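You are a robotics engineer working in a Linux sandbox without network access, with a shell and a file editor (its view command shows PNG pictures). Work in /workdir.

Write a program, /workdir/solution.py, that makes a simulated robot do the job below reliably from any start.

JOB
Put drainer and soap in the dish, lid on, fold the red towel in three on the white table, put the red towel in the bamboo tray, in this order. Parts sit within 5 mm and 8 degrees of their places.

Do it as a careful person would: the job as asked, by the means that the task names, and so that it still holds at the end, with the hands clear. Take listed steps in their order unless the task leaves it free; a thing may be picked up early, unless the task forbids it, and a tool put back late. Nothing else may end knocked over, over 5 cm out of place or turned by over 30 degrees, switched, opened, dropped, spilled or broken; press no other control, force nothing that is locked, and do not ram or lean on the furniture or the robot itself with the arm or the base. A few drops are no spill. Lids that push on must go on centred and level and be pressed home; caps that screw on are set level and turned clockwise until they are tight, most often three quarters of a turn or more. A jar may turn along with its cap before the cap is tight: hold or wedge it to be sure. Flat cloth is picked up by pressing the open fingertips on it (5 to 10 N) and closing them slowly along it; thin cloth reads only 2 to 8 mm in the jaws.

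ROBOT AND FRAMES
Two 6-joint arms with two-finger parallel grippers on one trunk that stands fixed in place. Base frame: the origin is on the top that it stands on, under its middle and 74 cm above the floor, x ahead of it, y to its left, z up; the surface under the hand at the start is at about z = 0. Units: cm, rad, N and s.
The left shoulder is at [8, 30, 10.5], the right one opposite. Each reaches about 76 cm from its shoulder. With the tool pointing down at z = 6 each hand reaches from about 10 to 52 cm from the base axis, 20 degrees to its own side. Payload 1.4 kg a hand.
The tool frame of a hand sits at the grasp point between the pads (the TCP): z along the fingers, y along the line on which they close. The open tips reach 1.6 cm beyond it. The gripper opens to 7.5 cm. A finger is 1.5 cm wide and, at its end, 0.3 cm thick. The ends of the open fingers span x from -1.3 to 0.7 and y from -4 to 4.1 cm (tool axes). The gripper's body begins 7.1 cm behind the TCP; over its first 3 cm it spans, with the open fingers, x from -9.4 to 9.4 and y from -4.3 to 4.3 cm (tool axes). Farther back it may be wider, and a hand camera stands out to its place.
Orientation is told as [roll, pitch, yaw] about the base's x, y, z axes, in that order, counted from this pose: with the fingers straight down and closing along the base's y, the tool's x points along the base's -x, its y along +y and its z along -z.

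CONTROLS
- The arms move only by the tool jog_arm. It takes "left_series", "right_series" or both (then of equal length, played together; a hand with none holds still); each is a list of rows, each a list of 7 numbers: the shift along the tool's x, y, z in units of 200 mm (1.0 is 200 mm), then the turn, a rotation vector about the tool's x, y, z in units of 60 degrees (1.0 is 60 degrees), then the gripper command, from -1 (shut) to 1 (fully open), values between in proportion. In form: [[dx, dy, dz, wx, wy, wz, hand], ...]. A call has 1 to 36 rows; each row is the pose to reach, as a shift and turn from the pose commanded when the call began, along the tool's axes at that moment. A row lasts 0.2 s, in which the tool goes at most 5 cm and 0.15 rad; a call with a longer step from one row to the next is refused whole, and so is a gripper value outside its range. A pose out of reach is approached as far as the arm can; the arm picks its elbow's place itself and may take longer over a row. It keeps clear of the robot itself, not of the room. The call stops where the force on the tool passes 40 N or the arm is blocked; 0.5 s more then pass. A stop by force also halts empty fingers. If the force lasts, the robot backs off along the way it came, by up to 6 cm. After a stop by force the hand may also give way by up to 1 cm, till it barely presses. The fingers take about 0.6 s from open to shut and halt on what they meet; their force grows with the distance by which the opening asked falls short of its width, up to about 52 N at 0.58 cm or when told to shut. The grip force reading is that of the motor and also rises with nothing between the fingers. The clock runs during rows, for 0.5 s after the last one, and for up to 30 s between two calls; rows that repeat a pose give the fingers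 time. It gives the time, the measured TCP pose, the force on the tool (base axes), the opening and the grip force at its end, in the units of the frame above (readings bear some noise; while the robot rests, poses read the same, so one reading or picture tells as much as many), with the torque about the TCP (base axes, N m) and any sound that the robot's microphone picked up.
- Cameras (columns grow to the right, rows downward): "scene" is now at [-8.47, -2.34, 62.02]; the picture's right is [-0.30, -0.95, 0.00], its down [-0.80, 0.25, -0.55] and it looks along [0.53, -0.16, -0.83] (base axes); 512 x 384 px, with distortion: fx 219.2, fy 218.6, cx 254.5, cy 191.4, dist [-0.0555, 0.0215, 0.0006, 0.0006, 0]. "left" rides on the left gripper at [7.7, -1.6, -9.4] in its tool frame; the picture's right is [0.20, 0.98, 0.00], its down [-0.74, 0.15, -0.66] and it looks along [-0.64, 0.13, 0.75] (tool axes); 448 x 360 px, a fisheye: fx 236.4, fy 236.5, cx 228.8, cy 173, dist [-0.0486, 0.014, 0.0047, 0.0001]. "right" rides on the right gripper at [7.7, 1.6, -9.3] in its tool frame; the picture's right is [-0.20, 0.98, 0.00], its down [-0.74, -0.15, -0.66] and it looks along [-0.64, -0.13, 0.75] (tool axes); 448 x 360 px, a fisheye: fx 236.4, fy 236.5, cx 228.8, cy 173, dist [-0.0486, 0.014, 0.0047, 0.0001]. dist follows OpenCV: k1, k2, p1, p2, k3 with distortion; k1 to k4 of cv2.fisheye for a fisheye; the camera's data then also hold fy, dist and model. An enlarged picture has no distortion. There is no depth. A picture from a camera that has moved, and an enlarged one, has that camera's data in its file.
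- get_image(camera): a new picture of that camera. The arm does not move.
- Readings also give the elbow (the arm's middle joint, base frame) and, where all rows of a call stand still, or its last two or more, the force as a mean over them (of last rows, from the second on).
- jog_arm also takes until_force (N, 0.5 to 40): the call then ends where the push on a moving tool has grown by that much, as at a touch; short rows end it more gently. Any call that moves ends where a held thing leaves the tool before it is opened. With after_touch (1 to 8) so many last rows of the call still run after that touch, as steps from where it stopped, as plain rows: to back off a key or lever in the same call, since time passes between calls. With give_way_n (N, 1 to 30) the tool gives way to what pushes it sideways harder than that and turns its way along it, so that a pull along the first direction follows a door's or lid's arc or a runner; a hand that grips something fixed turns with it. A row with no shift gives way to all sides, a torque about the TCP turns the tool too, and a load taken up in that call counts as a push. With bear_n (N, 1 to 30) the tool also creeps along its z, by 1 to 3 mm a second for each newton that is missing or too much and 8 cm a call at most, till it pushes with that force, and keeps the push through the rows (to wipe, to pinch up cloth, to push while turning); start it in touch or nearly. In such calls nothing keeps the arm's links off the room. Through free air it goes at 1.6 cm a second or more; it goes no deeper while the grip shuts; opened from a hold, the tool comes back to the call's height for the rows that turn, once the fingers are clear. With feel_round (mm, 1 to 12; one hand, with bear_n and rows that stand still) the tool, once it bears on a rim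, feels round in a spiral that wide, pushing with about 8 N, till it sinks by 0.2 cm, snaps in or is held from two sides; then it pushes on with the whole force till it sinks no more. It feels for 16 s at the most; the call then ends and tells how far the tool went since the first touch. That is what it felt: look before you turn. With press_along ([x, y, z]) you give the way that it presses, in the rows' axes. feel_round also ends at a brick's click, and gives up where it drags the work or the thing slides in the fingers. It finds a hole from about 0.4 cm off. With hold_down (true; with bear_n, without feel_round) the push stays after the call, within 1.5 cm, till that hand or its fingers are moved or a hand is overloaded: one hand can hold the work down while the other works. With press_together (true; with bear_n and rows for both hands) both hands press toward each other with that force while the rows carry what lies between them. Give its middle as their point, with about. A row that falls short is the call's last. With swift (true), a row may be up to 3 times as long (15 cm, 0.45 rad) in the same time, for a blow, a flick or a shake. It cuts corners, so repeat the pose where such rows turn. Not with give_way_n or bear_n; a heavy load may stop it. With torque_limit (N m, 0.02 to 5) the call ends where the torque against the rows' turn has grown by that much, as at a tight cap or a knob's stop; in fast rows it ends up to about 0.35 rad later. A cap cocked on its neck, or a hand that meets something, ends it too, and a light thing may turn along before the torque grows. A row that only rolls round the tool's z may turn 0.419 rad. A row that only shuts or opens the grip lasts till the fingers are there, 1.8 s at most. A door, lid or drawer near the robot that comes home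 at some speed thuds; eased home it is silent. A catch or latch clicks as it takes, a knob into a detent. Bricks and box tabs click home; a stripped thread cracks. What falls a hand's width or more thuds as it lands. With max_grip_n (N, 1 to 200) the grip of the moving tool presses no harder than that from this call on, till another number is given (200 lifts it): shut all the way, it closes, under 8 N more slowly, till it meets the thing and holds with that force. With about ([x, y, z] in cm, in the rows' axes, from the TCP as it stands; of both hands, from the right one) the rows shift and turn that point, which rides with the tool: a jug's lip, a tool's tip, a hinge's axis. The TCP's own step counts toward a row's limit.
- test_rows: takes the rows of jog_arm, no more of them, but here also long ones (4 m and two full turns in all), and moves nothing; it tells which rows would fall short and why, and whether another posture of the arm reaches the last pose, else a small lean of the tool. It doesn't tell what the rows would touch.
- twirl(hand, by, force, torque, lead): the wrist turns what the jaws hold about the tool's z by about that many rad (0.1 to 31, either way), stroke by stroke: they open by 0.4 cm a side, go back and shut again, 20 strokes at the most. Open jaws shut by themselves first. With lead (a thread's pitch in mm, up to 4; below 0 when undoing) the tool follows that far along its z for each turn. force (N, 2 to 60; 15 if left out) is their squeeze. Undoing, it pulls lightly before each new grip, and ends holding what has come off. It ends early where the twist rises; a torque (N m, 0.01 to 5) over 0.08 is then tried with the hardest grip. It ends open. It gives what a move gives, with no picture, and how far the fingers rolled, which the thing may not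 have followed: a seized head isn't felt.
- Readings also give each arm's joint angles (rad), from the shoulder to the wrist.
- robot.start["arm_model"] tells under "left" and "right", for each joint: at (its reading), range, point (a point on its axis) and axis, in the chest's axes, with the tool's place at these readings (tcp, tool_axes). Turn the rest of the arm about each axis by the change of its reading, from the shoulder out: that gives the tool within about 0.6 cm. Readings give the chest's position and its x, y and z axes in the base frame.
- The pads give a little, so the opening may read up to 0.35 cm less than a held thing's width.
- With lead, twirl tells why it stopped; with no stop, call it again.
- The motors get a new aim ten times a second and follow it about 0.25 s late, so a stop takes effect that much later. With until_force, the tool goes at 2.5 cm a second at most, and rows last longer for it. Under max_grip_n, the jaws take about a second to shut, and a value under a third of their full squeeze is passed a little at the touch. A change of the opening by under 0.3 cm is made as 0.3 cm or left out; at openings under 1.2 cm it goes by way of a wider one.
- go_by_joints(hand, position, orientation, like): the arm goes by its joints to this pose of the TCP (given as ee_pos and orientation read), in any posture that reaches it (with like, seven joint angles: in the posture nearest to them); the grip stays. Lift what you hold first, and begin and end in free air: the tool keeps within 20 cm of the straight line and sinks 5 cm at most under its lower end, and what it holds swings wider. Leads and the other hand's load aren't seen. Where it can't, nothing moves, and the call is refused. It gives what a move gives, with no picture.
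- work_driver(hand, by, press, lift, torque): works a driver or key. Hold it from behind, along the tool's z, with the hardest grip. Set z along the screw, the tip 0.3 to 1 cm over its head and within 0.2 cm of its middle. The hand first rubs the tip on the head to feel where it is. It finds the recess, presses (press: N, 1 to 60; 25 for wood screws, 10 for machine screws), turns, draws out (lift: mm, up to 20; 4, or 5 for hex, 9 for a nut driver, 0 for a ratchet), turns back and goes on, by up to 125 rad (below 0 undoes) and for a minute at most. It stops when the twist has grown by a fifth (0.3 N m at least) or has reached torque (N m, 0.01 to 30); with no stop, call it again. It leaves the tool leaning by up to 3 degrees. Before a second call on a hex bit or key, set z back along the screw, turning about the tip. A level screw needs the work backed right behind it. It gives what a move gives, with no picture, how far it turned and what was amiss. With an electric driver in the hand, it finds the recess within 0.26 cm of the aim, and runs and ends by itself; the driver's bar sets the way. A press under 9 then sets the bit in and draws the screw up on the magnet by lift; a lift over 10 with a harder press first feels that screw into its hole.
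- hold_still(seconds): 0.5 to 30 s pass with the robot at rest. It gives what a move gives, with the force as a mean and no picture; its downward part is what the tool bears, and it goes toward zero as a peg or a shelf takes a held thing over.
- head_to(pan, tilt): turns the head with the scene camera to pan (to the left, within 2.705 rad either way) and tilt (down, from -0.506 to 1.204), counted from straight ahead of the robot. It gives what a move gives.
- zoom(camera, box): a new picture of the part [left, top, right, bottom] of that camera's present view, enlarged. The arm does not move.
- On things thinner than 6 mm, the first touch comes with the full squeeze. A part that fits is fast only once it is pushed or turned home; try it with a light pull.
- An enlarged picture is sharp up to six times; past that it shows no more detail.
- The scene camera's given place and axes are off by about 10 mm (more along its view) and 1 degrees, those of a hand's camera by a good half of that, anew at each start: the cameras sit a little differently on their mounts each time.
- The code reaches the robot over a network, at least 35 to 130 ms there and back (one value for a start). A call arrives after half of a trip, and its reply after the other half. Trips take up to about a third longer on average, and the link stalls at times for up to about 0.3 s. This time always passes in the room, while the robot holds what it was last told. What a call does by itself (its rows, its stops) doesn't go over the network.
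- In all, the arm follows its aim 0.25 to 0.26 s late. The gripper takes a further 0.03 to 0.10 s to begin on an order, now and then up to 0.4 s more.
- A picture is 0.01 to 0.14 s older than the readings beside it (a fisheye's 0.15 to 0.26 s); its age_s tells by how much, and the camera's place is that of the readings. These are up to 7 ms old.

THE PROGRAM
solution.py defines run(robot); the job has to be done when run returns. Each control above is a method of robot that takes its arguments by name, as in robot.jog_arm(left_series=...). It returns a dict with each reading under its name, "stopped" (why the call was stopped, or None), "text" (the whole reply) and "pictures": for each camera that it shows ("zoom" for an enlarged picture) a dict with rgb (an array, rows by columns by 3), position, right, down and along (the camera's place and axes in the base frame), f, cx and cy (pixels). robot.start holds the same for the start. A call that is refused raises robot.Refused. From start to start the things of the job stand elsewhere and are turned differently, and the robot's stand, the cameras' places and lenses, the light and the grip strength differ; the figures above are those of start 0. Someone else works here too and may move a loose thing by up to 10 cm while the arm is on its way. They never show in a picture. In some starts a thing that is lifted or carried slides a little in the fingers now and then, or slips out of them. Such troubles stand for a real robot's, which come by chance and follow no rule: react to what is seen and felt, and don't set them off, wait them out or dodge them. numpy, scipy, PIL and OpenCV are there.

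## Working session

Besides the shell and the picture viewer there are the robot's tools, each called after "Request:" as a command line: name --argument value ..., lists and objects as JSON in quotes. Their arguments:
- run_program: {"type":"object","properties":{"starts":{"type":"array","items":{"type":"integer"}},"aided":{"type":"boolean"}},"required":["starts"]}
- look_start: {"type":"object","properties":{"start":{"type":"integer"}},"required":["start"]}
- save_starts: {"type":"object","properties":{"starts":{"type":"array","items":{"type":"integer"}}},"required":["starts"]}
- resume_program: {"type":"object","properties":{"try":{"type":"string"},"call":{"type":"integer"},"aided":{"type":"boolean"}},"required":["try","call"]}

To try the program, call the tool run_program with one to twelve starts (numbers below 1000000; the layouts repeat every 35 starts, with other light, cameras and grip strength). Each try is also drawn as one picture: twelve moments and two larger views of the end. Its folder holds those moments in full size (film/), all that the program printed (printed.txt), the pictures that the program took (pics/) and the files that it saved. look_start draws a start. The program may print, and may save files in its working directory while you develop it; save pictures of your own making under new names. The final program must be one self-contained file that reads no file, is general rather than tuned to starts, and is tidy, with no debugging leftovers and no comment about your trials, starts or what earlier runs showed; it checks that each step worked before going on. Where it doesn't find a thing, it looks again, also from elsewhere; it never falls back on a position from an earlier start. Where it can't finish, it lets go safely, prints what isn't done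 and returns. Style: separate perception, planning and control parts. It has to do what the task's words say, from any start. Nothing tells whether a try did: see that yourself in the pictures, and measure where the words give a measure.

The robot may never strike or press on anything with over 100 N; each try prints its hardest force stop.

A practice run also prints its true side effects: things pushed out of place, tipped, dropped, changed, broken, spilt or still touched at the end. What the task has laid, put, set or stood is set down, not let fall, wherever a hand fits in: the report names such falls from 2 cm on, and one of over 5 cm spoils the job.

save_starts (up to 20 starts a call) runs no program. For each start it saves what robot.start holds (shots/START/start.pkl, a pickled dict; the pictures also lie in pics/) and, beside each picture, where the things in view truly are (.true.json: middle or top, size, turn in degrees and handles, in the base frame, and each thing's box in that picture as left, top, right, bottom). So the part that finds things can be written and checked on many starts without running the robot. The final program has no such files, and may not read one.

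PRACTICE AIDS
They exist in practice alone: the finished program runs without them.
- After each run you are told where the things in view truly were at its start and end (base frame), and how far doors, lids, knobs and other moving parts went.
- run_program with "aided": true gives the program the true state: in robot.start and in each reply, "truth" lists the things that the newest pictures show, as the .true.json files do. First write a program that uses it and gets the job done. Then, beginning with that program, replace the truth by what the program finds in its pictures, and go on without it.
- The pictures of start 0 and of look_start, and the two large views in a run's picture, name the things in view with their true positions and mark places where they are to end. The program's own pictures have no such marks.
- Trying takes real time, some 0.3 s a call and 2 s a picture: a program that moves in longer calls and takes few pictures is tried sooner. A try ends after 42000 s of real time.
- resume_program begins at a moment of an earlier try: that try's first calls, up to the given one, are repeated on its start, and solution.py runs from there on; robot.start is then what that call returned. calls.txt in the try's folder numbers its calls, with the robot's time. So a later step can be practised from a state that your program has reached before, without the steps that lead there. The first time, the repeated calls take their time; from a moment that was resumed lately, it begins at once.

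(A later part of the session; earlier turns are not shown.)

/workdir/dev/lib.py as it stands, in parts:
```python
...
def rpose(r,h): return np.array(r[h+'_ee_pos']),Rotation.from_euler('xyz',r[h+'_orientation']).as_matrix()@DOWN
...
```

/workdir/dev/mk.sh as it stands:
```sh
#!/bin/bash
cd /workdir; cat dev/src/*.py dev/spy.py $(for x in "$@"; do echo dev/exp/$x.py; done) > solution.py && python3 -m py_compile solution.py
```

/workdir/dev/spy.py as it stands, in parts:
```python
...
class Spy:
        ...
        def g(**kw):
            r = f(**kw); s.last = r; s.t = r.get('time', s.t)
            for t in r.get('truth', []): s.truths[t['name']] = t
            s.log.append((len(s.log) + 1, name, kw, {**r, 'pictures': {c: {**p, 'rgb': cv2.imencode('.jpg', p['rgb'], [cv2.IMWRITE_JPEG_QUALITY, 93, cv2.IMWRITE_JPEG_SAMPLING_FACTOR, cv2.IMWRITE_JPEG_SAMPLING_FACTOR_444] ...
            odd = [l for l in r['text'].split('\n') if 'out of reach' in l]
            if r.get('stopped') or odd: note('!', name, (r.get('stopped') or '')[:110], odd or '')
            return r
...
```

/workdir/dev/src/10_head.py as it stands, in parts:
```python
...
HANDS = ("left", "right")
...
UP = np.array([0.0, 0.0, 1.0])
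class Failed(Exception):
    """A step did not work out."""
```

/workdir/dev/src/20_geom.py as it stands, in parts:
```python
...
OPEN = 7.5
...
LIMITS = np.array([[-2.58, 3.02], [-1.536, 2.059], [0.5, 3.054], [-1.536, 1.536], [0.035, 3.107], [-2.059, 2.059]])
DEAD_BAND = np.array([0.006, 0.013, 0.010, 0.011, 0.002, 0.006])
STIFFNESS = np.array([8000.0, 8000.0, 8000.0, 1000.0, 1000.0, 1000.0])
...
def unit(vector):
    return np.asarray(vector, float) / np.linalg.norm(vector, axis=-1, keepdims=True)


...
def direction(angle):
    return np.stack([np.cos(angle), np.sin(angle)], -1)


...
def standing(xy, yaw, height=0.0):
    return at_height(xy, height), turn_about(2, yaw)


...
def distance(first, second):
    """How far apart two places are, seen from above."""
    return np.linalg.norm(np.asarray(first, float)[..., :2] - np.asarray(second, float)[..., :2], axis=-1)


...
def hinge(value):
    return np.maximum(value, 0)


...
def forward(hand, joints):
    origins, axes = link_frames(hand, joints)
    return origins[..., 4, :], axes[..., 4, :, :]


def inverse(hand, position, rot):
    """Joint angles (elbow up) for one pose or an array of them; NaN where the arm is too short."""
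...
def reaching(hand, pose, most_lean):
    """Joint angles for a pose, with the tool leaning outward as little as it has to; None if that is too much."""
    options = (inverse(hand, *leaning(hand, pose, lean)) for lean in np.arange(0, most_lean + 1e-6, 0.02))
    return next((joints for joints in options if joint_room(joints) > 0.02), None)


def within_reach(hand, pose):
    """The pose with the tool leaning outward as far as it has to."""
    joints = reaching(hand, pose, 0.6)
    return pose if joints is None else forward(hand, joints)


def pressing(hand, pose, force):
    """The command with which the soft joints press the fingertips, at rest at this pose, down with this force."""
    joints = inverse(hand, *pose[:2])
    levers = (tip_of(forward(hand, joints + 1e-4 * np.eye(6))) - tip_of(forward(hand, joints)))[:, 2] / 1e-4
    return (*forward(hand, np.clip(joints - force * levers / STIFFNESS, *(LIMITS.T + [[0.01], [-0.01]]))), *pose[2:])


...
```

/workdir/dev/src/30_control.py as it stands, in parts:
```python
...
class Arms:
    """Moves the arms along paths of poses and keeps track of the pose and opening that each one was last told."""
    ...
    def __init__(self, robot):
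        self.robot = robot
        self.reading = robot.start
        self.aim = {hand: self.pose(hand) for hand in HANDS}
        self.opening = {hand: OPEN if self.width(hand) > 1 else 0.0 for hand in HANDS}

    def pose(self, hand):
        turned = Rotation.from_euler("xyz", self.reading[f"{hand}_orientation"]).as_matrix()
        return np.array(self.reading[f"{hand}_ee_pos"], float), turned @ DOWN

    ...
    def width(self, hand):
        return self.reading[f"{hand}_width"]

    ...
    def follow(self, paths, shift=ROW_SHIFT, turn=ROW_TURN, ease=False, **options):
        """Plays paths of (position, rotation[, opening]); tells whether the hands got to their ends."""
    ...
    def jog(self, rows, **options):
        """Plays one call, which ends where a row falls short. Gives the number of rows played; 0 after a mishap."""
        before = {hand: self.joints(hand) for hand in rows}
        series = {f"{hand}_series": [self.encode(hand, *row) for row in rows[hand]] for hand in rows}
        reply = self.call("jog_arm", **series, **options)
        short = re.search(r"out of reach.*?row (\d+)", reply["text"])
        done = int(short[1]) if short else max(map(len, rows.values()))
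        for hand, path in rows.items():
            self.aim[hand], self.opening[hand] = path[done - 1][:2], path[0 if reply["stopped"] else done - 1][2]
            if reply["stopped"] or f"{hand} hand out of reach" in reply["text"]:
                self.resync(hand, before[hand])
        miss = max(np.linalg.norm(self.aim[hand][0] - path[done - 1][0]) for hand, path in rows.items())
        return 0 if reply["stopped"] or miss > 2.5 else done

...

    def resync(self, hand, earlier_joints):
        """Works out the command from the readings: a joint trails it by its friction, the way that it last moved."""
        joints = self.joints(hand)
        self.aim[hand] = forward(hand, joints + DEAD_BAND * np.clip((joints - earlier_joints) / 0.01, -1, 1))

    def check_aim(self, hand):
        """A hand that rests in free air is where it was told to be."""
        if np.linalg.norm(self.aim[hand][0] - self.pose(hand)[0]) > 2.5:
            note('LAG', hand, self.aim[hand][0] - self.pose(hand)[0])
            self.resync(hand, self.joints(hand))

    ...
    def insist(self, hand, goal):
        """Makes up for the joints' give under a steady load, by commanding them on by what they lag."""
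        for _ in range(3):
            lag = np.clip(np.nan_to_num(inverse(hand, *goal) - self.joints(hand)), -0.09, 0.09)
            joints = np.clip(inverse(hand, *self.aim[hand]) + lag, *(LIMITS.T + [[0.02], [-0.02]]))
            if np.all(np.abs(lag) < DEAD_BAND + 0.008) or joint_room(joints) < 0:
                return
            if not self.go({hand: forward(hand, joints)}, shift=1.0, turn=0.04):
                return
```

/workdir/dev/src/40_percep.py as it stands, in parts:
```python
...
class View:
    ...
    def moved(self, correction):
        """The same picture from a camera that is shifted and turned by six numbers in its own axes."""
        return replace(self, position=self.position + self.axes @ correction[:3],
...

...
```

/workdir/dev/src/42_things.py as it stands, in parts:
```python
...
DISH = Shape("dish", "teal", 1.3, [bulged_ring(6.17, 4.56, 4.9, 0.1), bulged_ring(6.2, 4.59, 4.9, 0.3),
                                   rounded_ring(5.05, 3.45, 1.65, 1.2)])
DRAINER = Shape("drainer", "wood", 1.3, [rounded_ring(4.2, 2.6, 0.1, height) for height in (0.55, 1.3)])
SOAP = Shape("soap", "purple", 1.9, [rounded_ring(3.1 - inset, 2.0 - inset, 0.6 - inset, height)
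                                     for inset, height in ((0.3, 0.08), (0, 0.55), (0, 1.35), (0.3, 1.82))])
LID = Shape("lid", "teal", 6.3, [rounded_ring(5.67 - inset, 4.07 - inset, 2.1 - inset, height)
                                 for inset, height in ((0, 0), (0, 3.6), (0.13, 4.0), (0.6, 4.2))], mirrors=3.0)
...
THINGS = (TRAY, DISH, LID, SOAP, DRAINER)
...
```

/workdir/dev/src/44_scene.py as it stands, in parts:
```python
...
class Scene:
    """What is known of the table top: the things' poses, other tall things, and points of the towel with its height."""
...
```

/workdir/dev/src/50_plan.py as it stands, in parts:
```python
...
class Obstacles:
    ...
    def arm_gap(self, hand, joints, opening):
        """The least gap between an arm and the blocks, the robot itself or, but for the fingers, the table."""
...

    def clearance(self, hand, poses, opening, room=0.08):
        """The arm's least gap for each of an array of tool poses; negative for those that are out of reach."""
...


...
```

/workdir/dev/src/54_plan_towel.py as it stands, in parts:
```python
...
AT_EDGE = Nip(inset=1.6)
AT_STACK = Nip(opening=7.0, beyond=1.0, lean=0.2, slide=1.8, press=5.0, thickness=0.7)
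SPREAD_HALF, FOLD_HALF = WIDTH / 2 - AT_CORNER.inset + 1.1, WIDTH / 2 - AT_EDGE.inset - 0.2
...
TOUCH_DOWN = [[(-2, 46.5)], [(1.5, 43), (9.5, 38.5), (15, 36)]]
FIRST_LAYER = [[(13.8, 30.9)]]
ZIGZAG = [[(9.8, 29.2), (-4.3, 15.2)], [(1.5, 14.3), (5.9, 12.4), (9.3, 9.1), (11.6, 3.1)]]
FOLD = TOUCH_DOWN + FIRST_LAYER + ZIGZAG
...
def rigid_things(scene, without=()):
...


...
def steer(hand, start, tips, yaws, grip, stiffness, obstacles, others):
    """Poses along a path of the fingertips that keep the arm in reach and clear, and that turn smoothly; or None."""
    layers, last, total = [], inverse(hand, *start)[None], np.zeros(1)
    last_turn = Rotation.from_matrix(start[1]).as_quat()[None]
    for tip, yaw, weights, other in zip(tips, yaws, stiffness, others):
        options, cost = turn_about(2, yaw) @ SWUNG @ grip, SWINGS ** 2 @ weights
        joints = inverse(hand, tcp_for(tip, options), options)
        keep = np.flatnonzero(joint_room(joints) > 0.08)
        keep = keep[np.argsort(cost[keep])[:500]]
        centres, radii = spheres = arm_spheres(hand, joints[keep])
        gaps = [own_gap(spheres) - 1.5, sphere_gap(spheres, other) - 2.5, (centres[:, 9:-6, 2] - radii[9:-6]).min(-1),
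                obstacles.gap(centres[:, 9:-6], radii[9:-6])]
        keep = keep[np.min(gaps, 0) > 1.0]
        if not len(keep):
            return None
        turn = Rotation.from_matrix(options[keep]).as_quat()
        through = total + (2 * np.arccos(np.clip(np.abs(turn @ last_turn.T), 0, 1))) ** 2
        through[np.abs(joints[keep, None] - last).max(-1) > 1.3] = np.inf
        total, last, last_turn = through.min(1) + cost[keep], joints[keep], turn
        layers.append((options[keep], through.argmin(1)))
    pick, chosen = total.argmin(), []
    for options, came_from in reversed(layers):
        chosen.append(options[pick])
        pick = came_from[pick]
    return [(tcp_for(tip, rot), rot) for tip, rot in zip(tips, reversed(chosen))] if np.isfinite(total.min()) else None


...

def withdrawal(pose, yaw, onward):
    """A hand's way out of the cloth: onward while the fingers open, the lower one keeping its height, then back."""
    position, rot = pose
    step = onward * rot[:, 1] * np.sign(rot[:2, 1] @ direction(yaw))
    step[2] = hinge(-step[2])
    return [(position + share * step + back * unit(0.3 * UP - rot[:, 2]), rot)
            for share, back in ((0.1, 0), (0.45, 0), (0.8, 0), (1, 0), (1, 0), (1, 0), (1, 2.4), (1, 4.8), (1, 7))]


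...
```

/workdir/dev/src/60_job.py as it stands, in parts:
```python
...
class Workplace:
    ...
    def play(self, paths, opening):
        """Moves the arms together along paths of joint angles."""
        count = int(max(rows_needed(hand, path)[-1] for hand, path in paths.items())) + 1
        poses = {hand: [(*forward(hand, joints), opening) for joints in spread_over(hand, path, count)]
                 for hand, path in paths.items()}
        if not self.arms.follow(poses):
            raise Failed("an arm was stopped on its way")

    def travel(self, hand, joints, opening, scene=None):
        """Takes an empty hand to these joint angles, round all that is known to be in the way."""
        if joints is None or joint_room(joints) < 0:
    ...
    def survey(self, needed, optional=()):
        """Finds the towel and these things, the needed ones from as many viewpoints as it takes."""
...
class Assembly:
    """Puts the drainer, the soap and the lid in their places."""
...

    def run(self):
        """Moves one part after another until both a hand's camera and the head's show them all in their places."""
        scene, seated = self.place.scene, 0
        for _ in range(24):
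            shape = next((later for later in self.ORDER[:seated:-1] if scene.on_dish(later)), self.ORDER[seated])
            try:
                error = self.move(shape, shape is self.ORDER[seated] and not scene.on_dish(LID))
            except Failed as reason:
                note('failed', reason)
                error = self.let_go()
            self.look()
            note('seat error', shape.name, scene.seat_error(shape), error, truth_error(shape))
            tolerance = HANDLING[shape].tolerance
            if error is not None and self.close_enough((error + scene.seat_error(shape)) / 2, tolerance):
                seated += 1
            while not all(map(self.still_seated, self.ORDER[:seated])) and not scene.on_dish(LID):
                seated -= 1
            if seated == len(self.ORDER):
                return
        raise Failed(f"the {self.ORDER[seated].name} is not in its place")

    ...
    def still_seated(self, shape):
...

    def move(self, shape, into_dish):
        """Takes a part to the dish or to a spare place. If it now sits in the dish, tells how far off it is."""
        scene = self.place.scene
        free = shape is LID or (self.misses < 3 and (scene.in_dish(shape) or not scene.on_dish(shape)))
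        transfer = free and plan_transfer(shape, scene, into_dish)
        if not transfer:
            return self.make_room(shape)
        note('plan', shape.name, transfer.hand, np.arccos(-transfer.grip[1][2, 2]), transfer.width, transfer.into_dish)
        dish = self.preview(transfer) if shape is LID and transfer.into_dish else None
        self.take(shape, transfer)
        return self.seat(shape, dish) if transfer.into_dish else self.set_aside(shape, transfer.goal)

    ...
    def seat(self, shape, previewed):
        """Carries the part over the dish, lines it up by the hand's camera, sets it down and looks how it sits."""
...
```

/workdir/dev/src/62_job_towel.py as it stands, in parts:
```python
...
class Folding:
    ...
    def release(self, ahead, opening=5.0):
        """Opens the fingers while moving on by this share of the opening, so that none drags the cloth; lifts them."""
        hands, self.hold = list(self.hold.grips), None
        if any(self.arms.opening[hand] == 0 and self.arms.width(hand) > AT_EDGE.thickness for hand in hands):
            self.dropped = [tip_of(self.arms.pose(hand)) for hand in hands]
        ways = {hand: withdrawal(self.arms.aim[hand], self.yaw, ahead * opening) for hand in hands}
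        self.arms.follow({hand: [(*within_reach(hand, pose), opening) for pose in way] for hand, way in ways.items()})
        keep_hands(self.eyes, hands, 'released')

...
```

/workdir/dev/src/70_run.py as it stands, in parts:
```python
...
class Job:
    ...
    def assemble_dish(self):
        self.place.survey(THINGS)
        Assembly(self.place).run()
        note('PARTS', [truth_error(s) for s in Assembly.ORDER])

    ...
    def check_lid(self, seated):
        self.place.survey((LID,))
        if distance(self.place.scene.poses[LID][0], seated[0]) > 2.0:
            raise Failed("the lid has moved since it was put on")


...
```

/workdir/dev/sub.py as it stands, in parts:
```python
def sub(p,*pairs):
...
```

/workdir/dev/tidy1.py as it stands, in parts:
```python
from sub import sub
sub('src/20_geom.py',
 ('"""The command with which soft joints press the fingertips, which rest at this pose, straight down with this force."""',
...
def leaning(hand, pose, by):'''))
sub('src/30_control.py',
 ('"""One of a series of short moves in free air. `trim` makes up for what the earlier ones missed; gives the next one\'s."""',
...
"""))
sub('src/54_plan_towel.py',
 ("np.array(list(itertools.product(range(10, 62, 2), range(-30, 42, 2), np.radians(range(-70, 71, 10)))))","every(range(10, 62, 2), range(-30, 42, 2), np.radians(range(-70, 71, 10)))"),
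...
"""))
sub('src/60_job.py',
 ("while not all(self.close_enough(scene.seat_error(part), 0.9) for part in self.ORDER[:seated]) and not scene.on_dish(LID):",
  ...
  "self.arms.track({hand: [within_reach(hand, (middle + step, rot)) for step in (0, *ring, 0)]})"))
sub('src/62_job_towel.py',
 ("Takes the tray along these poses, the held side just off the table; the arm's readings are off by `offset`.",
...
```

```bash
cd /workdir/dev && cp -r src src_035 && sed -n 92,104p src/30_control.py && python3 - <<'E'
from sub import sub
sub('src/20_geom.py',('''def within_reach(hand, pose):
    """The pose with the tool leaning outward as far as it has to."""
    joints = reaching(hand, pose, 0.6)
    return pose if joints is None else forward(hand, joints)
''','''def within_limits(joints, room):
    return np.clip(joints, LIMITS[:, 0] + room, LIMITS[:, 1] - room)


def within_reach(hand, pose):
    """The pose with the tool leaning outward as far as it has to or, if that is no help, with a joint at its end."""
    joints = reaching(hand, pose, 0.6)
    joints = within_limits(inverse(hand, *pose[:2]), 0.02) if joints is None else joints
    return pose if np.isnan(joints).any() else forward(hand, joints)
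'''),
('''np.clip(joints - force * levers / STIFFNESS, *(LIMITS.T + [[0.01], [-0.01]]))''','''within_limits(joints - force * levers / STIFFNESS, 0.01)'''))
sub('src/30_control.py',('''np.clip(inverse(hand, *self.aim[hand]) + lag, *(LIMITS.T + [[0.02], [-0.02]]))''','''within_limits(inverse(hand, *self.aim[hand]) + lag, 0.02)'''),
('''        self.opening = {hand: OPEN if self.width(hand) > 1 else 0.0 for hand in HANDS}
''','''        self.opening = {hand: OPEN if self.width(hand) > 1 else 0.0 for hand in HANDS}
        self.unsure = set()  # the hands whose command is known only from their readings
'''),
('''self.resync(hand, before[hand])''','''self.resync(hand, [before[hand], self.joints(hand)])'''),
('''    def resync(self, hand, earlier_joints):
        """Works out the command from the readings: a joint trails it by its friction, the way that it last moved."""
        joints = self.joints(hand)
        self.aim[hand] = forward(hand, joints + DEAD_BAND * np.clip((joints - earlier_joints) / 0.01, -1, 1))
''','''    def resync(self, hand, way):
        """Works out the command from the readings: having come this way, each joint trails it by its friction."""
        lead = np.zeros(6)
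        for step in np.diff(way, axis=0):
            lead = np.clip(lead + step, -DEAD_BAND, DEAD_BAND)
        self.aim[hand] = forward(hand, self.joints(hand) + lead)
        self.unsure.add(hand)
'''),
('''self.resync(hand, self.joints(hand))''','''self.resync(hand, [self.joints(hand)])'''))
sub('src/60_job.py',('''            raise Failed("an arm was stopped on its way")
''','''            raise Failed("an arm was stopped on its way")
        for hand in self.arms.unsure & set(paths):
            self.arms.resync(hand, paths[hand])
'''))
sub('src/54_plan_towel.py',('''thickness=0.7)''','''thickness=0.75)'''),
('''FIRST_LAYER = [[(13.8, 30.9)]]
ZIGZAG = [[(9.8, 29.2), (-4.3, 15.2)], [(1.5, 14.3), (5.9, 12.4), (9.3, 9.1), (11.6, 3.1)]]''','''FIRST_LAYER = [[(14.2, 30.5)]]
ZIGZAG = [[(10.2, 28.8), (-3.9, 14.8)], [(1.8, 14.0), (6.1, 12.1), (9.4, 8.9), (11.7, 3.1)]]'''),
('''        keep = keep[np.min(gaps, 0) > 1.0]
''','''        cost[keep] += 0.04 * hinge(3 - gaps[-1])
        keep = keep[np.min(gaps, 0) > 1.0]
'''),
('''def withdrawal(pose, yaw, onward):
    """A hand's way out of the cloth: onward while the fingers open, the lower one keeping its height, then back."""
    position, rot = pose
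    step = onward * rot[:, 1] * np.sign(rot[:2, 1] @ direction(yaw))
    step[2] = hinge(-step[2])
    return [(position + share * step + back * unit(0.3 * UP - rot[:, 2]), rot)
            for share, back in ((0.1, 0), (0.45, 0), (0.8, 0), (1, 0), (1, 0), (1, 0), (1, 2.4), (1, 4.8), (1, 7))]
''','''def withdrawal(hand, pose, yaw, onward, obstacles):
    """A hand's way out of the cloth.

    It goes onward while the fingers open, the lower one keeping its height, then back and up, as steeply as it takes to
    keep clear of things.
    """
    def way_back(rise):
        return [within_reach(hand, (position + step + by * unit(rise * UP - rot[:, 2]), rot)) for by in (2.4, 4.8, 7)]

    def room(way):
        return sum(min(obstacles.arm_gap(hand, inverse(hand, *pose), 0.0), 2.0) for pose in way)

    position, rot = pose
    step = onward * rot[:, 1] * np.sign(rot[:2, 1] @ direction(yaw))
    step[2] = hinge(-step[2])
    opening = [within_reach(hand, (position + share * step, rot)) for share in (0.1, 0.45, 0.8, 1, 1, 1)]
    return opening + max(map(way_back, (0.3, 0.8, 2.0, 20.0)), key=room)
'''))
sub('src/62_job_towel.py',('''        ways = {hand: withdrawal(self.arms.aim[hand], self.yaw, ahead * opening) for hand in hands}
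        self.arms.follow({hand: [(*within_reach(hand, pose), opening) for pose in way] for hand, way in ways.items()})
''','''        ways = {hand: withdrawal(hand, self.arms.aim[hand], self.yaw, ahead * opening, rigid_things(self.scene))
                for hand in hands}
        self.arms.follow({hand: [(*pose, opening) for pose in way] for hand, way in ways.items()})
'''))
sub('src/70_run.py',('''        self.place.survey((LID,))
        if distance(self.place.scene.poses[LID][0], seated[0]) > 2.0:
            raise Failed("the lid has moved since it was put on")
''','''        """If the lid is not where it was put on, sees whether the dish went with it, and else puts things right."""
        self.place.survey((LID,))
        if distance(self.place.scene.poses[LID][0], seated[0]) > 2.0:
            self.place.survey((LID, DISH))
            if not Assembly(self.place).still_seated(LID):
                self.assemble_dish()
'''),
('''        self.place.survey(THINGS)
        Assembly(self.place).run()
''','''        self.place.survey(THINGS)
        Assembly(self.place).run()
'''))
E
cat fake.py | head -70
```

```text
    def resync(self, hand, earlier_joints):
        """Works out the command from the readings: a joint trails it by its friction, the way that it last moved."""
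        joints = self.joints(hand)
        self.aim[hand] = forward(hand, joints + DEAD_BAND * np.clip((joints - earlier_joints) / 0.01, -1, 1))

    def check_aim(self, hand):
        """A hand that rests in free air is where it was told to be."""
        if np.linalg.norm(self.aim[hand][0] - self.pose(hand)[0]) > 2.5:
            note('LAG', hand, self.aim[hand][0] - self.pose(hand)[0])
            self.resync(hand, self.joints(hand))

    def go(self, goals, **options):
"""kinematic stand-in for the robot, to catch slips in the code before a real try"""
import pickle,sys,os,numpy as np,copy,time
src=open('/workdir/solution.py').read(); G={'__name__':'sol'}; exec(compile(src,'solution.py','exec'),G); globals().update({k:v for k,v in G.items() if not k.startswith('__')})
import json
class Fake:
    class Refused(Exception): pass
    def __init__(s,n):
        s.start=pickle.load(open(f'/workdir/shots/{n}/start.pkl','rb')); s.start['truth']=json.load(open(f'/workdir/shots/{n}/pics/000_scene.true.json'))['things']; s.r=dict(s.start); s.r['stopped']=None; s.r['text']=''
    def pose(s,h): return np.array(s.r[h+'_ee_pos']),Rotation.from_euler('xyz',s.r[h+'_orientation']).as_matrix()@DOWN
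    def jog_arm(s,**kw):
        s.r=dict(s.r); n=0; Q={}
        for h in HANDS:
            rows=kw.get(h+'_series')
            if not rows: continue
            p0,R0=s.pose(h); assert len(rows)<=36; n=len(rows); Q[h]=[]; last=np.zeros(7)
            for k,row in enumerate(np.array(rows)):
                assert np.linalg.norm(row[:3]-last[:3])*20<5.001; last=row
                p=p0+R0@row[:3]*20; R=R0@rotation_matrix(row[3:6]*np.pi/3); q=inverse(h,p,R); Q[h].append(q)
                if joint_room(q)<-0.03: print('SHORT',h,k,p.round(1),q.round(2))
            if 'bear_n' in kw: p=at_height(p,0.7)
            s.r[h+'_ee_pos']=p.tolist(); s.r[h+'_orientation']=Rotation.from_matrix(R@DOWN).as_euler('xyz').tolist(); s.r[h+'_joint angles']=np.insert(inverse(h,p,R),2,0).tolist(); s.r[h+'_width']=max((row[6]+1)*3.75,0.4)
        S=[arm_spheres(h,np.array(Q.get(h,[np.delete(s.r[h+'_joint angles'],2)]*n))) for h in HANDS]; g=[sphere_gap(*S).min(),own_gap(S[0]).min(),own_gap(S[1]).min()]
        if min(g)<1: print('GAP',np.round(g,1),'at',s.r['time'])
        s.r['time']+=0.2*n+0.5; return s.r
    def head_to(s,**kw): return s.r
    def get_image(s,camera):
        p=dict(s.start['pictures'][camera])
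        if camera!='scene':
            p0=np.array(s.start[camera+'_ee_pos']); R0=Rotation.from_euler('xyz',s.start[camera+'_orientation']).as_matrix()@DOWN; p1,R1=s.pose(camera); M=R1@R0.T
            p['position']=p1+M@(np.array(p['position'])-p0)
            for k in ('right','down','along'): p[k]=M@np.array(p[k])
        return dict(pictures={camera:p},text='',stopped=None)
    def zoom(s,camera,box): return dict(pictures={'zoom':s.start['pictures'][camera]},text='',stopped=None)
if __name__=='__main__':
    n=int(sys.argv[1]); d=f'/tmp/fake_start{n}'; os.makedirs(d,exist_ok=True); os.chdir(d); f=Fake(n%35)
    if len(sys.argv)>2: exec(sys.argv[2])
    G['run'](f); print(open('out.txt').read())
```

```bash
cd /workdir/dev && python3 - <<'E'
from sub import sub
sub('src/54_plan_towel.py',('''        return sum(min(obstacles.arm_gap(hand, inverse(hand, *pose), 0.0), 2.0) for pose in way)
''','''        return np.minimum(obstacles.clearance(hand, map(np.array, zip(*way)), 0.0, room=0.0), 2.0).sum()
'''))
sub('src/70_run.py',('''        self.place.survey((LID,))
        if distance(self.place.scene.poses[LID][0], seated[0]) > 2.0:
            self.place.survey((LID, DISH))
            if not Assembly(self.place).still_seated(LID):
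                self.assemble_dish()
''','''        scene, assembly = self.place.scene, Assembly(self.place)
        self.place.survey((LID,))
        if distance(scene.poses[LID][0], seated[0]) > 2.0:
            self.place.survey((LID, DISH))
            scene.poses.update({shape: scene.seat(shape) for shape in (DRAINER, SOAP)})
            if not assembly.still_seated(LID):
                assembly.run(seated=2)
'''),('''sees whether the dish went with it, and else puts things right."""''','''sees whether the dish went with it, and else puts it on again."""'''))
sub('src/60_job.py',('''    def run(self):
        """Moves one part after another''','''    def run(self, seated=0):
        """Moves one part after another'''),('''        scene, seated = self.place.scene, 0
''','''        scene = self.place.scene
'''))
E
cat > t55.py <<'E'
exec(open('/workdir/dev/lib.py').read())
import re as _re
for d in sorted(glob.glob('/workdir/runs/03[45]_start*')):
    st,log=pickle.load(open(d+'/log.pkl','rb')); out=open(d+'/out.txt').read().split('\n')
    t=next(l for l in out if ' table ' in l).split(); sc=Scene(standing(eval(t[3]),np.radians(float(t[4]))))
    res=[]
    for n,name,kw,r in log:
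        if name=='jog_arm' and 'left_series' in kw and 'right_series' in kw and len(kw['left_series'])>=9 and 0.3<kw['left_series'][0][6]<0.61 and 'max_grip_n' not in kw:
            lid=[l for l in out if 'found lid' in l and int(l.split()[0])<n][-1].split()[-1]
            sc.poses={LID:standing(eval(lid),0.85 if d.endswith('540') else 0)}
            prev=next(e[3] for e in log[n-2::-1] if e[1]=='jog_arm')
            for h in HANDS:
                p=rpose(prev,h); way=withdrawal(h,p,0.0,0.0,rigid_things(sc)); v=unit(way[-1][0]-p[0]); v0=unit(0.3*UP-p[1][:,2])
                ang=np.degrees(np.arccos(min(v@v0,1))); g=rigid_things(sc).clearance(h,map(np.array,zip(*way)),0.0,0.0)
                if ang>3 or g.min()<1.5: res.append((n,h,round(ang),g[-4:].round(1).tolist()))
    print(d[-3:],res)
E
python3 t55.py
```

```text
525 []
526 [(131, 'right', 19, [1.7, 3.1, 3.3, 3.7])]
527 []
528 []
529 []
530 []
531 []
532 [(124, 'right', 9, [2.9, 2.4, 2.5, 3.0])]Traceback (most recent call last):
  File "/workdir/dev/t55.py", line 10, in <module>
    sc.poses={LID:standing(eval(lid),0.85 if d.endswith('540') else 0)}
                  ~~~~~~~~^^^^^^^^^^^^^^^^^^^^^^^^^^^^^^^^^^^^^^^^^^^^
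  File "/workdir/dev/src/20_geom.py", line 88, in standing
    return at_height(xy, height), turn_about(2, yaw)
           ~~~~~~~~~^^^^^^^^^^^^
  File "/workdir/dev/src/20_geom.py", line 77, in at_height
    xy = np.asarray(xy, float)[..., :2]
         ~~~~~~~~~~~~~~~~~~~~~^^^^^^^^^
IndexError: too many indices for array: array is 0-dimensional, but 1 were indexed
```

```bash
cd /workdir/dev && grep -h "found.*None" ../runs/03[45]_start*/out.txt | awk '{print $4}' | sort | uniq -c; grep "found lid.*None" ../runs/03[45]_start*/out.txt; sed -i "s/if 'found lid' in l and/if 'found lid' in l and 'None' not in l and/" t55.py && python3 t55.py | grep -v '\[\]$'
```

```text
      3 drainer
      4 lid
../runs/034_start533/out.txt:119 93s/233 found lid 0.50 None
../runs/034_start533/out.txt:164 192s/636 found lid 0.50 None
../runs/034_start533/out.txt:183 217s/696 found lid 0.50 None
../runs/034_start533/out.txt:204 254s/884 found lid 0.50 None
526 [(131, 'right', 19, [1.7, 3.1, 3.3, 3.7])]
532 [(124, 'right', 9, [2.9, 2.4, 2.5, 3.0])]
535 [(236, 'right', 9, [3.4, 2.8, 2.7, 3.0])]
537 [(150, 'left', 9, [2.5, 2.0, 2.1, 2.7]), (150, 'right', 17, [2.3, 3.8, 3.7, 2.8])]
540 [(138, 'right', 61, [1.4, 1.8, 3.2, 5.0])]
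```

```bash
cd /workdir && dev/mk.sh light && echo built
```

```text
built
```

Request:
run_program --starts '[540,549,550,551,552,553,554,555,556,557,558,559]'

```text
start 540: the program ran to its end; ended at 525 s after 338 calls; force stops 0; side effects: none; picture: runs/036_start540/film.png
truly, at the start (base frame, cm): teal soap dish middle [33.1, -3.9, 0.7], turned 49.0 degrees; slatted soap drainer middle [33.8, -18.1, 0.7], turned -114.0 degrees; purple soap bar middle [19.1, 7.4, 1.0], turned 137.0 degrees; teal china lid middle [17.1, -12.9, 3.2], turned -118.0 degrees; red towel middle [41.1, 22.0, 2.0], its own corners [[55.2, 18.4, 0.8], [43.4, 28.8, 0.3], [26.9, 34.8, 4.1], [38.3, 9.1, 0.3]], 29% lying open; white table top [36.2, 25.1, 0.0], turned 46.0 degrees; bamboo tray middle [62.5, 46.9, 1.4], turned 65.0 degrees
truly, at the end (base frame, cm): teal soap dish middle [33.1, -3.9, 0.7], turned 49.0 degrees; slatted soap drainer middle [32.9, -3.9, 1.2], turned -132.0 degrees; purple soap bar middle [36.5, 0.6, 2.2], turned 47.0 degrees; teal china lid middle [33.2, -3.4, 5.3], turned -133.0 degrees; red towel middle [41.1, 22.0, 2.0], its own corners [[55.2, 18.4, 0.8], [43.4, 28.8, 0.3], [26.9, 34.8, 4.1], [38.3, 9.1, 0.3]], 29% lying open; white table top [36.2, 25.1, 0.0], turned 46.0 degrees; bamboo tray inside top [62.5, 46.9, 0.6], turned 65.0 degrees
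Not done: the soap dish, and so the towel: the lid is not in its place.

start 549: the program ran to its end; ended at 483 s after 512 calls; force stops 0; side effects: none; picture: runs/036_start549/film.png
truly, at the start (base frame, cm): teal soap dish middle [39.0, -50.8, 0.7], turned -43.0 degrees; slatted soap drainer middle [19.6, -24.3, 0.7], turned 81.0 degrees; purple soap bar middle [51.4, -26.9, 1.0], turned 135.0 degrees; teal china lid middle [12.3, -48.5, 3.2], turned 62.0 degrees; red towel middle [34.0, -12.0, 1.9], its own corners [[45.4, -3.4, 0.3], [30.3, -5.8, 0.3], [14.8, -16.6, 3.2], [42.4, -23.3, 0.3]], 32% lying open; white table top [26.1, -8.2, 0.0], turned 77.0 degrees; bamboo tray inside top [44.7, 19.2, 0.6], turned 67.0 degrees; bamboo tray middle [44.7, 19.2, 1.4], turned 67.0 degrees; lint roller middle [9.1, 53.0, 2.6], turned 81.0 degrees
truly, at the end (base frame, cm): teal soap dish middle [39.0, -50.8, 0.7], turned -43.0 degrees; slatted soap drainer middle [38.8, -50.7, 1.3], turned -43.0 degrees; purple soap bar middle [39.0, -50.9, 2.9], turned 137.0 degrees; teal china lid middle [12.3, -48.4, 3.2], turned 62.0 degrees; red towel middle [34.0, -12.1, 1.9], its own corners [[45.4, -3.4, 0.3], [30.3, -5.8, 0.3], [14.2, -17.6, 0.4], [42.5, -23.6, 0.3]], 32% lying open; white table top [26.1, -8.2, 0.0], turned 77.0 degrees; bamboo tray inside top [44.7, 19.2, 0.6], turned 67.0 degrees
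Not done: the soap dish, and so the towel: the lid is not in its place.

start 550: the program ran to its end; ended at 327 s after 257 calls; force stops 0; side effects: none; picture: runs/036_start550/film.png
truly, at the start (base frame, cm): teal soap dish middle [40.1, -33.0, 0.7], turned -32.0 degrees; slatted soap drainer middle [50.9, -3.3, 0.7], turned -68.0 degrees; purple soap bar middle [40.4, -15.5, 1.0], turned -3.0 degrees; teal china lid middle [23.5, -23.4, 3.2], turned -118.0 degrees; red towel middle [36.5, 8.3, 1.9], its own corners [[47.4, 16.9, 0.3], [32.1, 13.7, 0.3], [26.8, 10.2, 3.6], [44.5, -2.5, 0.3]], 28% lying open; white table top [26.9, 9.5, 0.0], turned 84.0 degrees; bamboo tray inside top [39.4, 36.4, 0.6], turned 84.0 degrees; bamboo tray middle [39.4, 36.4, 1.4], turned 84.0 degrees
truly, at the end (base frame, cm): teal soap dish middle [40.4, -32.7, 0.7], turned -32.0 degrees; teal china lid middle [40.5, -32.8, 3.7], turned 148.0 degrees; red towel middle [40.6, 35.6, 1.5], its own corners [[55.3, 40.1, 2.4], [26.5, 42.7, 2.4], [25.6, 30.3, 0.9], [53.3, 26.9, 0.9]], 36% lying open; white table top [26.9, 9.5, 0.0], turned 84.0 degrees; bamboo tray inside top [40.0, 37.1, 0.6], turned 85.0 degrees; bamboo tray middle [40.0, 37.1, 1.4], turned 85.0 degrees
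The job is done.

start 551: the program ran to its end; ended at 909 s after 476 calls; force stops 0; side effects: none; picture: runs/036_start551/film.png
truly, at the start (base frame, cm): teal soap dish middle [26.8, 7.2, 0.7], turned 145.0 degrees; slatted soap drainer middle [42.6, -14.2, 0.7], turned -50.0 degrees; purple soap bar middle [32.8, -5.0, 1.0], turned -18.0 degrees; teal china lid middle [21.4, -15.1, 3.2], turned 0.0 degrees; red towel middle [49.5, 18.4, 2.1], its own corners [[63.7, 17.4, 0.6], [49.8, 25.3, 0.3], [42.3, 27.7, 3.6], [48.5, 5.8, 0.3]], 25% lying open; white table top [41.7, 24.4, 0.0], turned 47.0 degrees; bamboo tray inside top [70.5, 52.0, 0.6], turned 40.0 degrees; bamboo tray middle [70.5, 52.0, 1.4], turned 40.0 degrees
truly, at the end (base frame, cm): teal soap dish middle [26.8, 7.2, 0.7], turned 145.0 degrees; teal china lid middle [26.8, 7.0, 3.7], turned -35.0 degrees; red towel middle [33.1, 24.9, 1.8], its own corners [[54.0, 14.6, 0.6], [41.2, 20.5, 0.3], [30.5, 38.4, 0.3], [35.1, 27.2, 2.6]], 32% lying open; white table top [41.7, 24.4, 0.0], turned 47.0 degrees; bamboo tray inside top [70.5, 52.0, 0.6], turned 40.0 degrees
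Not done: the towel: the towel does not lie folded in the tray.

start 552: the program ran to its end; ended at 283 s after 222 calls; force stops 0; side effects: none; picture: runs/036_start552/film.png
truly, at the start (base frame, cm): teal soap dish middle [37.1, -43.3, 0.7], turned 68.0 degrees; slatted soap drainer middle [53.7, -29.5, 0.7], turned -57.0 degrees; purple soap bar middle [50.9, -17.5, 1.0], turned 160.0 degrees; teal china lid middle [25.6, -24.8, 3.2], turned -76.0 degrees; red towel middle [37.8, 2.7, 2.0], its own corners [[46.5, 9.6, 3.8], [36.9, 10.8, 0.3], [18.3, 3.7, 0.3], [38.0, -9.8, 0.3]], 29% lying open; white table top [27.3, 1.2, 0.0], turned 83.0 degrees; bamboo tray inside top [41.6, 25.1, 0.6], turned 67.0 degrees; bamboo tray middle [41.6, 25.1, 1.4], turned 67.0 degrees
truly, at the end (base frame, cm): teal soap dish middle [37.4, -43.3, 0.7], turned 68.0 degrees; teal china lid middle [37.6, -43.1, 3.7], turned -111.0 degrees; red towel middle [42.7, 25.1, 1.7], its own corners [[59.5, 27.5, 1.9], [32.0, 37.9, 0.9], [27.6, 25.2, 0.9], [55.1, 16.0, 0.9]], 33% lying open; white table top [27.3, 1.2, 0.0], turned 83.0 degrees; bamboo tray inside top [41.7, 25.0, 0.6], turned 66.0 degrees; bamboo tray middle [41.7, 25.0, 1.4], turned 66.0 degrees
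The job is done.

start 553: the program ran to its end; ended at 357 s after 277 calls; force stops 0; side effects: none; picture: runs/036_start553/film.png
truly, at the start (base frame, cm): teal soap dish middle [23.2, -22.3, 0.7], turned 86.0 degrees; slatted soap drainer middle [33.8, -9.9, 0.7], turned 153.0 degrees; purple soap bar middle [15.5, 3.0, 1.0], turned -143.0 degrees; teal china lid middle [12.3, -8.9, 3.2], turned 68.0 degrees; red towel middle [38.9, 11.1, 2.0], its own corners [[53.1, 12.9, 1.2], [38.3, 18.2, 0.3], [30.9, 18.2, 3.1], [39.3, -2.3, 0.3]], 27% lying open; white table top [26.3, 22.7, 0.0], turned 58.0 degrees; bamboo tray inside top [47.0, 55.8, 0.6], turned 71.0 degrees; bamboo tray middle [47.0, 55.8, 1.4], turned 71.0 degrees
truly, at the end (base frame, cm): teal soap dish middle [22.5, -22.7, 0.7], turned 86.0 degrees; teal china lid middle [22.5, -22.9, 3.7], turned 86.0 degrees; red towel middle [49.6, 54.3, 1.8], its own corners [[65.3, 54.9, 1.4], [39.0, 66.3, 1.1], [34.9, 51.4, 0.9], [59.2, 42.8, 0.9]], 33% lying open; white table top [26.3, 22.7, 0.0], turned 58.0 degrees; bamboo tray inside top [47.9, 55.4, 0.6], turned 69.0 degrees
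The job is done.

start 554: the program ran to its end; ended at 290 s after 221 calls; force stops 0; side effects: none; picture: runs/036_start554/film.png
truly, at the start (base frame, cm): teal soap dish middle [38.8, -20.3, 0.7], turned 63.0 degrees; slatted soap drainer middle [46.5, -34.6, 0.7], turned -176.0 degrees; purple soap bar middle [50.8, -11.5, 1.0], turned 75.0 degrees; teal china lid middle [29.4, -39.2, 3.2], turned -87.0 degrees; red towel middle [39.7, 3.2, 2.0], its own corners [[52.5, 9.5, 0.9], [36.9, 9.7, 0.3], [29.9, 6.4, 3.1], [44.7, -8.2, 0.3]], 27% lying open; white table top [27.1, 3.9, 0.0], turned 80.0 degrees; bamboo tray inside top [40.3, 41.5, 0.6], turned 90.0 degrees; bamboo tray middle [40.3, 41.5, 1.4], turned 90.0 degrees
truly, at the end (base frame, cm): teal soap dish middle [38.8, -20.3, 0.7], turned 63.0 degrees; teal china lid middle [38.9, -20.4, 3.7], turned -116.0 degrees; red towel middle [39.0, 40.9, 1.5], its own corners [[54.5, 48.0, 1.6], [24.9, 49.8, 1.0], [24.6, 33.7, 0.9], [53.3, 32.8, 0.9]], 35% lying open; white table top [27.1, 3.9, 0.0], turned 80.0 degrees; bamboo tray inside top [38.7, 41.6, 0.6], turned 87.0 degrees
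The job is done.

start 555: the program ran to its end; ended at 277 s after 208 calls; force stops 0; side effects: none; picture: runs/036_start555/film.png
truly, at the start (base frame, cm): teal soap dish middle [33.6, -38.5, 0.7], turned 44.0 degrees; slatted soap drainer middle [53.8, -10.3, 0.7], turned -162.0 degrees; purple soap bar middle [36.0, -23.5, 1.0], turned -100.0 degrees; teal china lid middle [17.7, -7.0, 3.2], turned -51.0 degrees; red towel middle [33.1, 7.8, 2.0], its own corners [[44.3, 17.0, 0.4], [28.8, 13.4, 0.3], [13.8, 2.6, 2.3], [41.9, -1.9, 0.3]], 29% lying open; white table top [27.6, 9.5, 0.0], turned 84.0 degrees; bamboo tray inside top [37.6, 50.0, 0.6], turned 82.0 degrees; bamboo tray middle [37.6, 50.0, 1.4], turned 82.0 degrees
truly, at the end (base frame, cm): teal soap dish middle [33.8, -38.8, 0.7], turned 44.0 degrees; teal china lid middle [33.7, -38.9, 3.7], turned -136.0 degrees; red towel middle [35.3, 50.3, 1.5], its own corners [[51.0, 56.8, 1.3], [21.7, 58.9, 2.9], [19.6, 43.4, 0.9], [48.3, 40.0, 0.9]], 35% lying open; white table top [27.6, 9.5, 0.0], turned 84.0 degrees; bamboo tray inside top [36.9, 50.3, 0.6], turned 83.0 degrees
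The job is done.

start 556: the program ran to its end; ended at 266 s after 204 calls; force stops 0; side effects: none; picture: runs/036_start556/film.png
truly, at the start (base frame, cm): teal soap dish middle [16.5, -13.5, 0.7], turned -15.0 degrees; slatted soap drainer middle [36.0, 2.1, 0.7], turned 9.0 degrees; purple soap bar middle [29.8, 14.1, 1.0], turned 44.0 degrees; teal china lid middle [8.8, 12.9, 3.2], turned -20.0 degrees; red towel middle [50.6, 12.9, 2.0], its own corners [[61.6, 3.2, 1.1], [55.4, 18.3, 0.3], [41.9, 31.0, 0.9], [42.4, 2.5, 0.3]], 30% lying open; white table top [45.2, 27.8, 0.0], turned 34.0 degrees; bamboo tray inside top [70.4, 37.1, 0.6], turned 54.0 degrees; bamboo tray middle [70.4, 37.1, 1.4], turned 54.0 degrees
truly, at the end (base frame, cm): teal soap dish middle [16.5, -13.5, 0.7], turned -15.0 degrees; teal china lid middle [16.6, -13.6, 3.7], turned -15.0 degrees; red towel middle [71.7, 37.1, 1.7], its own corners [[87.8, 34.5, 1.7], [64.4, 52.2, 0.9], [56.4, 40.3, 0.9], [80.2, 24.6, 0.9]], 33% lying open; white table top [45.2, 27.8, 0.0], turned 34.0 degrees; bamboo tray inside top [70.7, 37.3, 0.6], turned 54.0 degrees
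The job is done.

start 557: the program ran to its end; ended at 268 s after 204 calls; force stops 0; side effects: none; picture: runs/036_start557/film.png
truly, at the start (base frame, cm): teal soap dish middle [35.9, -27.7, 0.7], turned 5.0 degrees; slatted soap drainer middle [54.3, -23.5, 0.7], turned -164.0 degrees; purple soap bar middle [35.5, -14.2, 1.0], turned 21.0 degrees; teal china lid middle [21.1, -15.3, 3.2], turned 82.0 degrees; red towel middle [36.9, 5.1, 2.0], its own corners [[48.7, 13.6, 0.8], [32.7, 10.6, 0.3], [26.0, 6.1, 3.2], [45.4, -5.1, 0.3]], 28% lying open; white table top [28.6, 7.4, 0.0], turned 85.0 degrees; bamboo tray inside top [37.4, 39.3, 0.6], turned 86.0 degrees; bamboo tray middle [37.4, 39.3, 1.4], turned 86.0 degrees
truly, at the end (base frame, cm): teal soap dish middle [35.9, -27.7, 0.7], turned 5.0 degrees; teal china lid middle [35.7, -27.7, 3.7], turned 4.0 degrees; red towel middle [38.2, 40.4, 1.7], its own corners [[54.1, 45.2, 1.4], [24.8, 49.5, 2.7], [23.7, 33.4, 0.9], [51.4, 31.2, 0.9]], 32% lying open; white table top [28.6, 7.4, 0.0], turned 85.0 degrees; bamboo tray inside top [38.3, 39.3, 0.6], turned 84.0 degrees; bamboo tray middle [38.3, 39.3, 1.4], turned 84.0 degrees
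The job is done.

start 558: the program ran to its end; ended at 1883 s after 2669 calls; force stops 0; side effects: none; picture: runs/036_start558/film.png
truly, at the start (base frame, cm): teal soap dish middle [55.4, -7.5, 0.7], turned -146.0 degrees; slatted soap drainer middle [49.3, 6.4, 0.7], turned -156.0 degrees; purple soap bar middle [34.1, -0.1, 1.0], turned 1.0 degrees; teal china lid middle [21.4, -14.1, 3.2], turned 85.0 degrees; red towel middle [32.0, 22.3, 2.0], its own corners [[42.1, 32.2, 0.3], [27.3, 27.1, 0.3], [22.2, 22.8, 3.0], [41.5, 12.7, 0.3]], 26% lying open; white table top [27.1, 20.7, 0.0], turned 101.0 degrees; bamboo tray inside top [21.7, 58.9, 0.6], turned 95.0 degrees; succulent middle [11.2, -44.6, 5.3], turned 101.0 degrees; bamboo tray middle [21.7, 58.9, 1.4], turned 95.0 degrees
truly, at the end (base frame, cm): teal soap dish middle [55.4, -7.5, 0.7], turned -145.0 degrees; slatted soap drainer middle [55.4, -7.4, 1.3], turned -146.0 degrees; purple soap bar middle [55.2, -7.6, 2.9], turned 34.0 degrees; teal china lid middle [24.9, -13.3, 3.2], turned 73.0 degrees; red towel middle [32.0, 22.3, 2.0], its own corners [[42.1, 32.2, 0.3], [27.3, 27.1, 0.3], [22.2, 22.8, 3.0], [41.5, 12.7, 0.3]], 26% lying open; white table top [27.1, 20.7, 0.0], turned 101.0 degrees; bamboo tray inside top [21.7, 58.9, 0.6], turned 95.0 degrees
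Not done: the soap dish, and so the towel: the drainer is not in its place.

start 559: the program ran to its end; ended at 292 s after 219 calls; force stops 0; side effects: none; picture: runs/036_start559/film.png
truly, at the start (base frame, cm): teal soap dish middle [35.0, -34.4, 0.7], turned -171.0 degrees; slatted soap drainer middle [48.6, -37.9, 0.7], turned 149.0 degrees; purple soap bar middle [53.7, -4.4, 1.0], turned -70.0 degrees; teal china lid middle [32.9, -19.9, 3.2], turned 169.0 degrees; red towel middle [34.2, 2.3, 2.0], its own corners [[48.4, 7.0, 1.0], [31.9, 9.5, 0.3], [14.0, 2.5, 0.3], [39.5, -10.2, 0.5]], 33% lying open; white table top [27.7, 4.6, 0.0], turned 77.0 degrees; bamboo tray inside top [42.2, 43.5, 0.6], turned 71.0 degrees; bamboo tray middle [42.2, 43.5, 1.4], turned 71.0 degrees
truly, at the end (base frame, cm): teal soap dish middle [35.1, -34.4, 0.7], turned -172.0 degrees; teal china lid middle [35.2, -34.4, 3.7], turned -171.0 degrees; red towel middle [43.6, 43.4, 1.5], its own corners [[60.9, 46.3, 0.9], [33.3, 56.8, 0.9], [28.2, 41.4, 0.9], [55.4, 32.9, 0.9]], 37% lying open; white table top [27.7, 4.6, 0.0], turned 77.0 degrees; bamboo tray inside top [42.5, 43.3, 0.6], turned 71.0 degrees
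The job is done.
```

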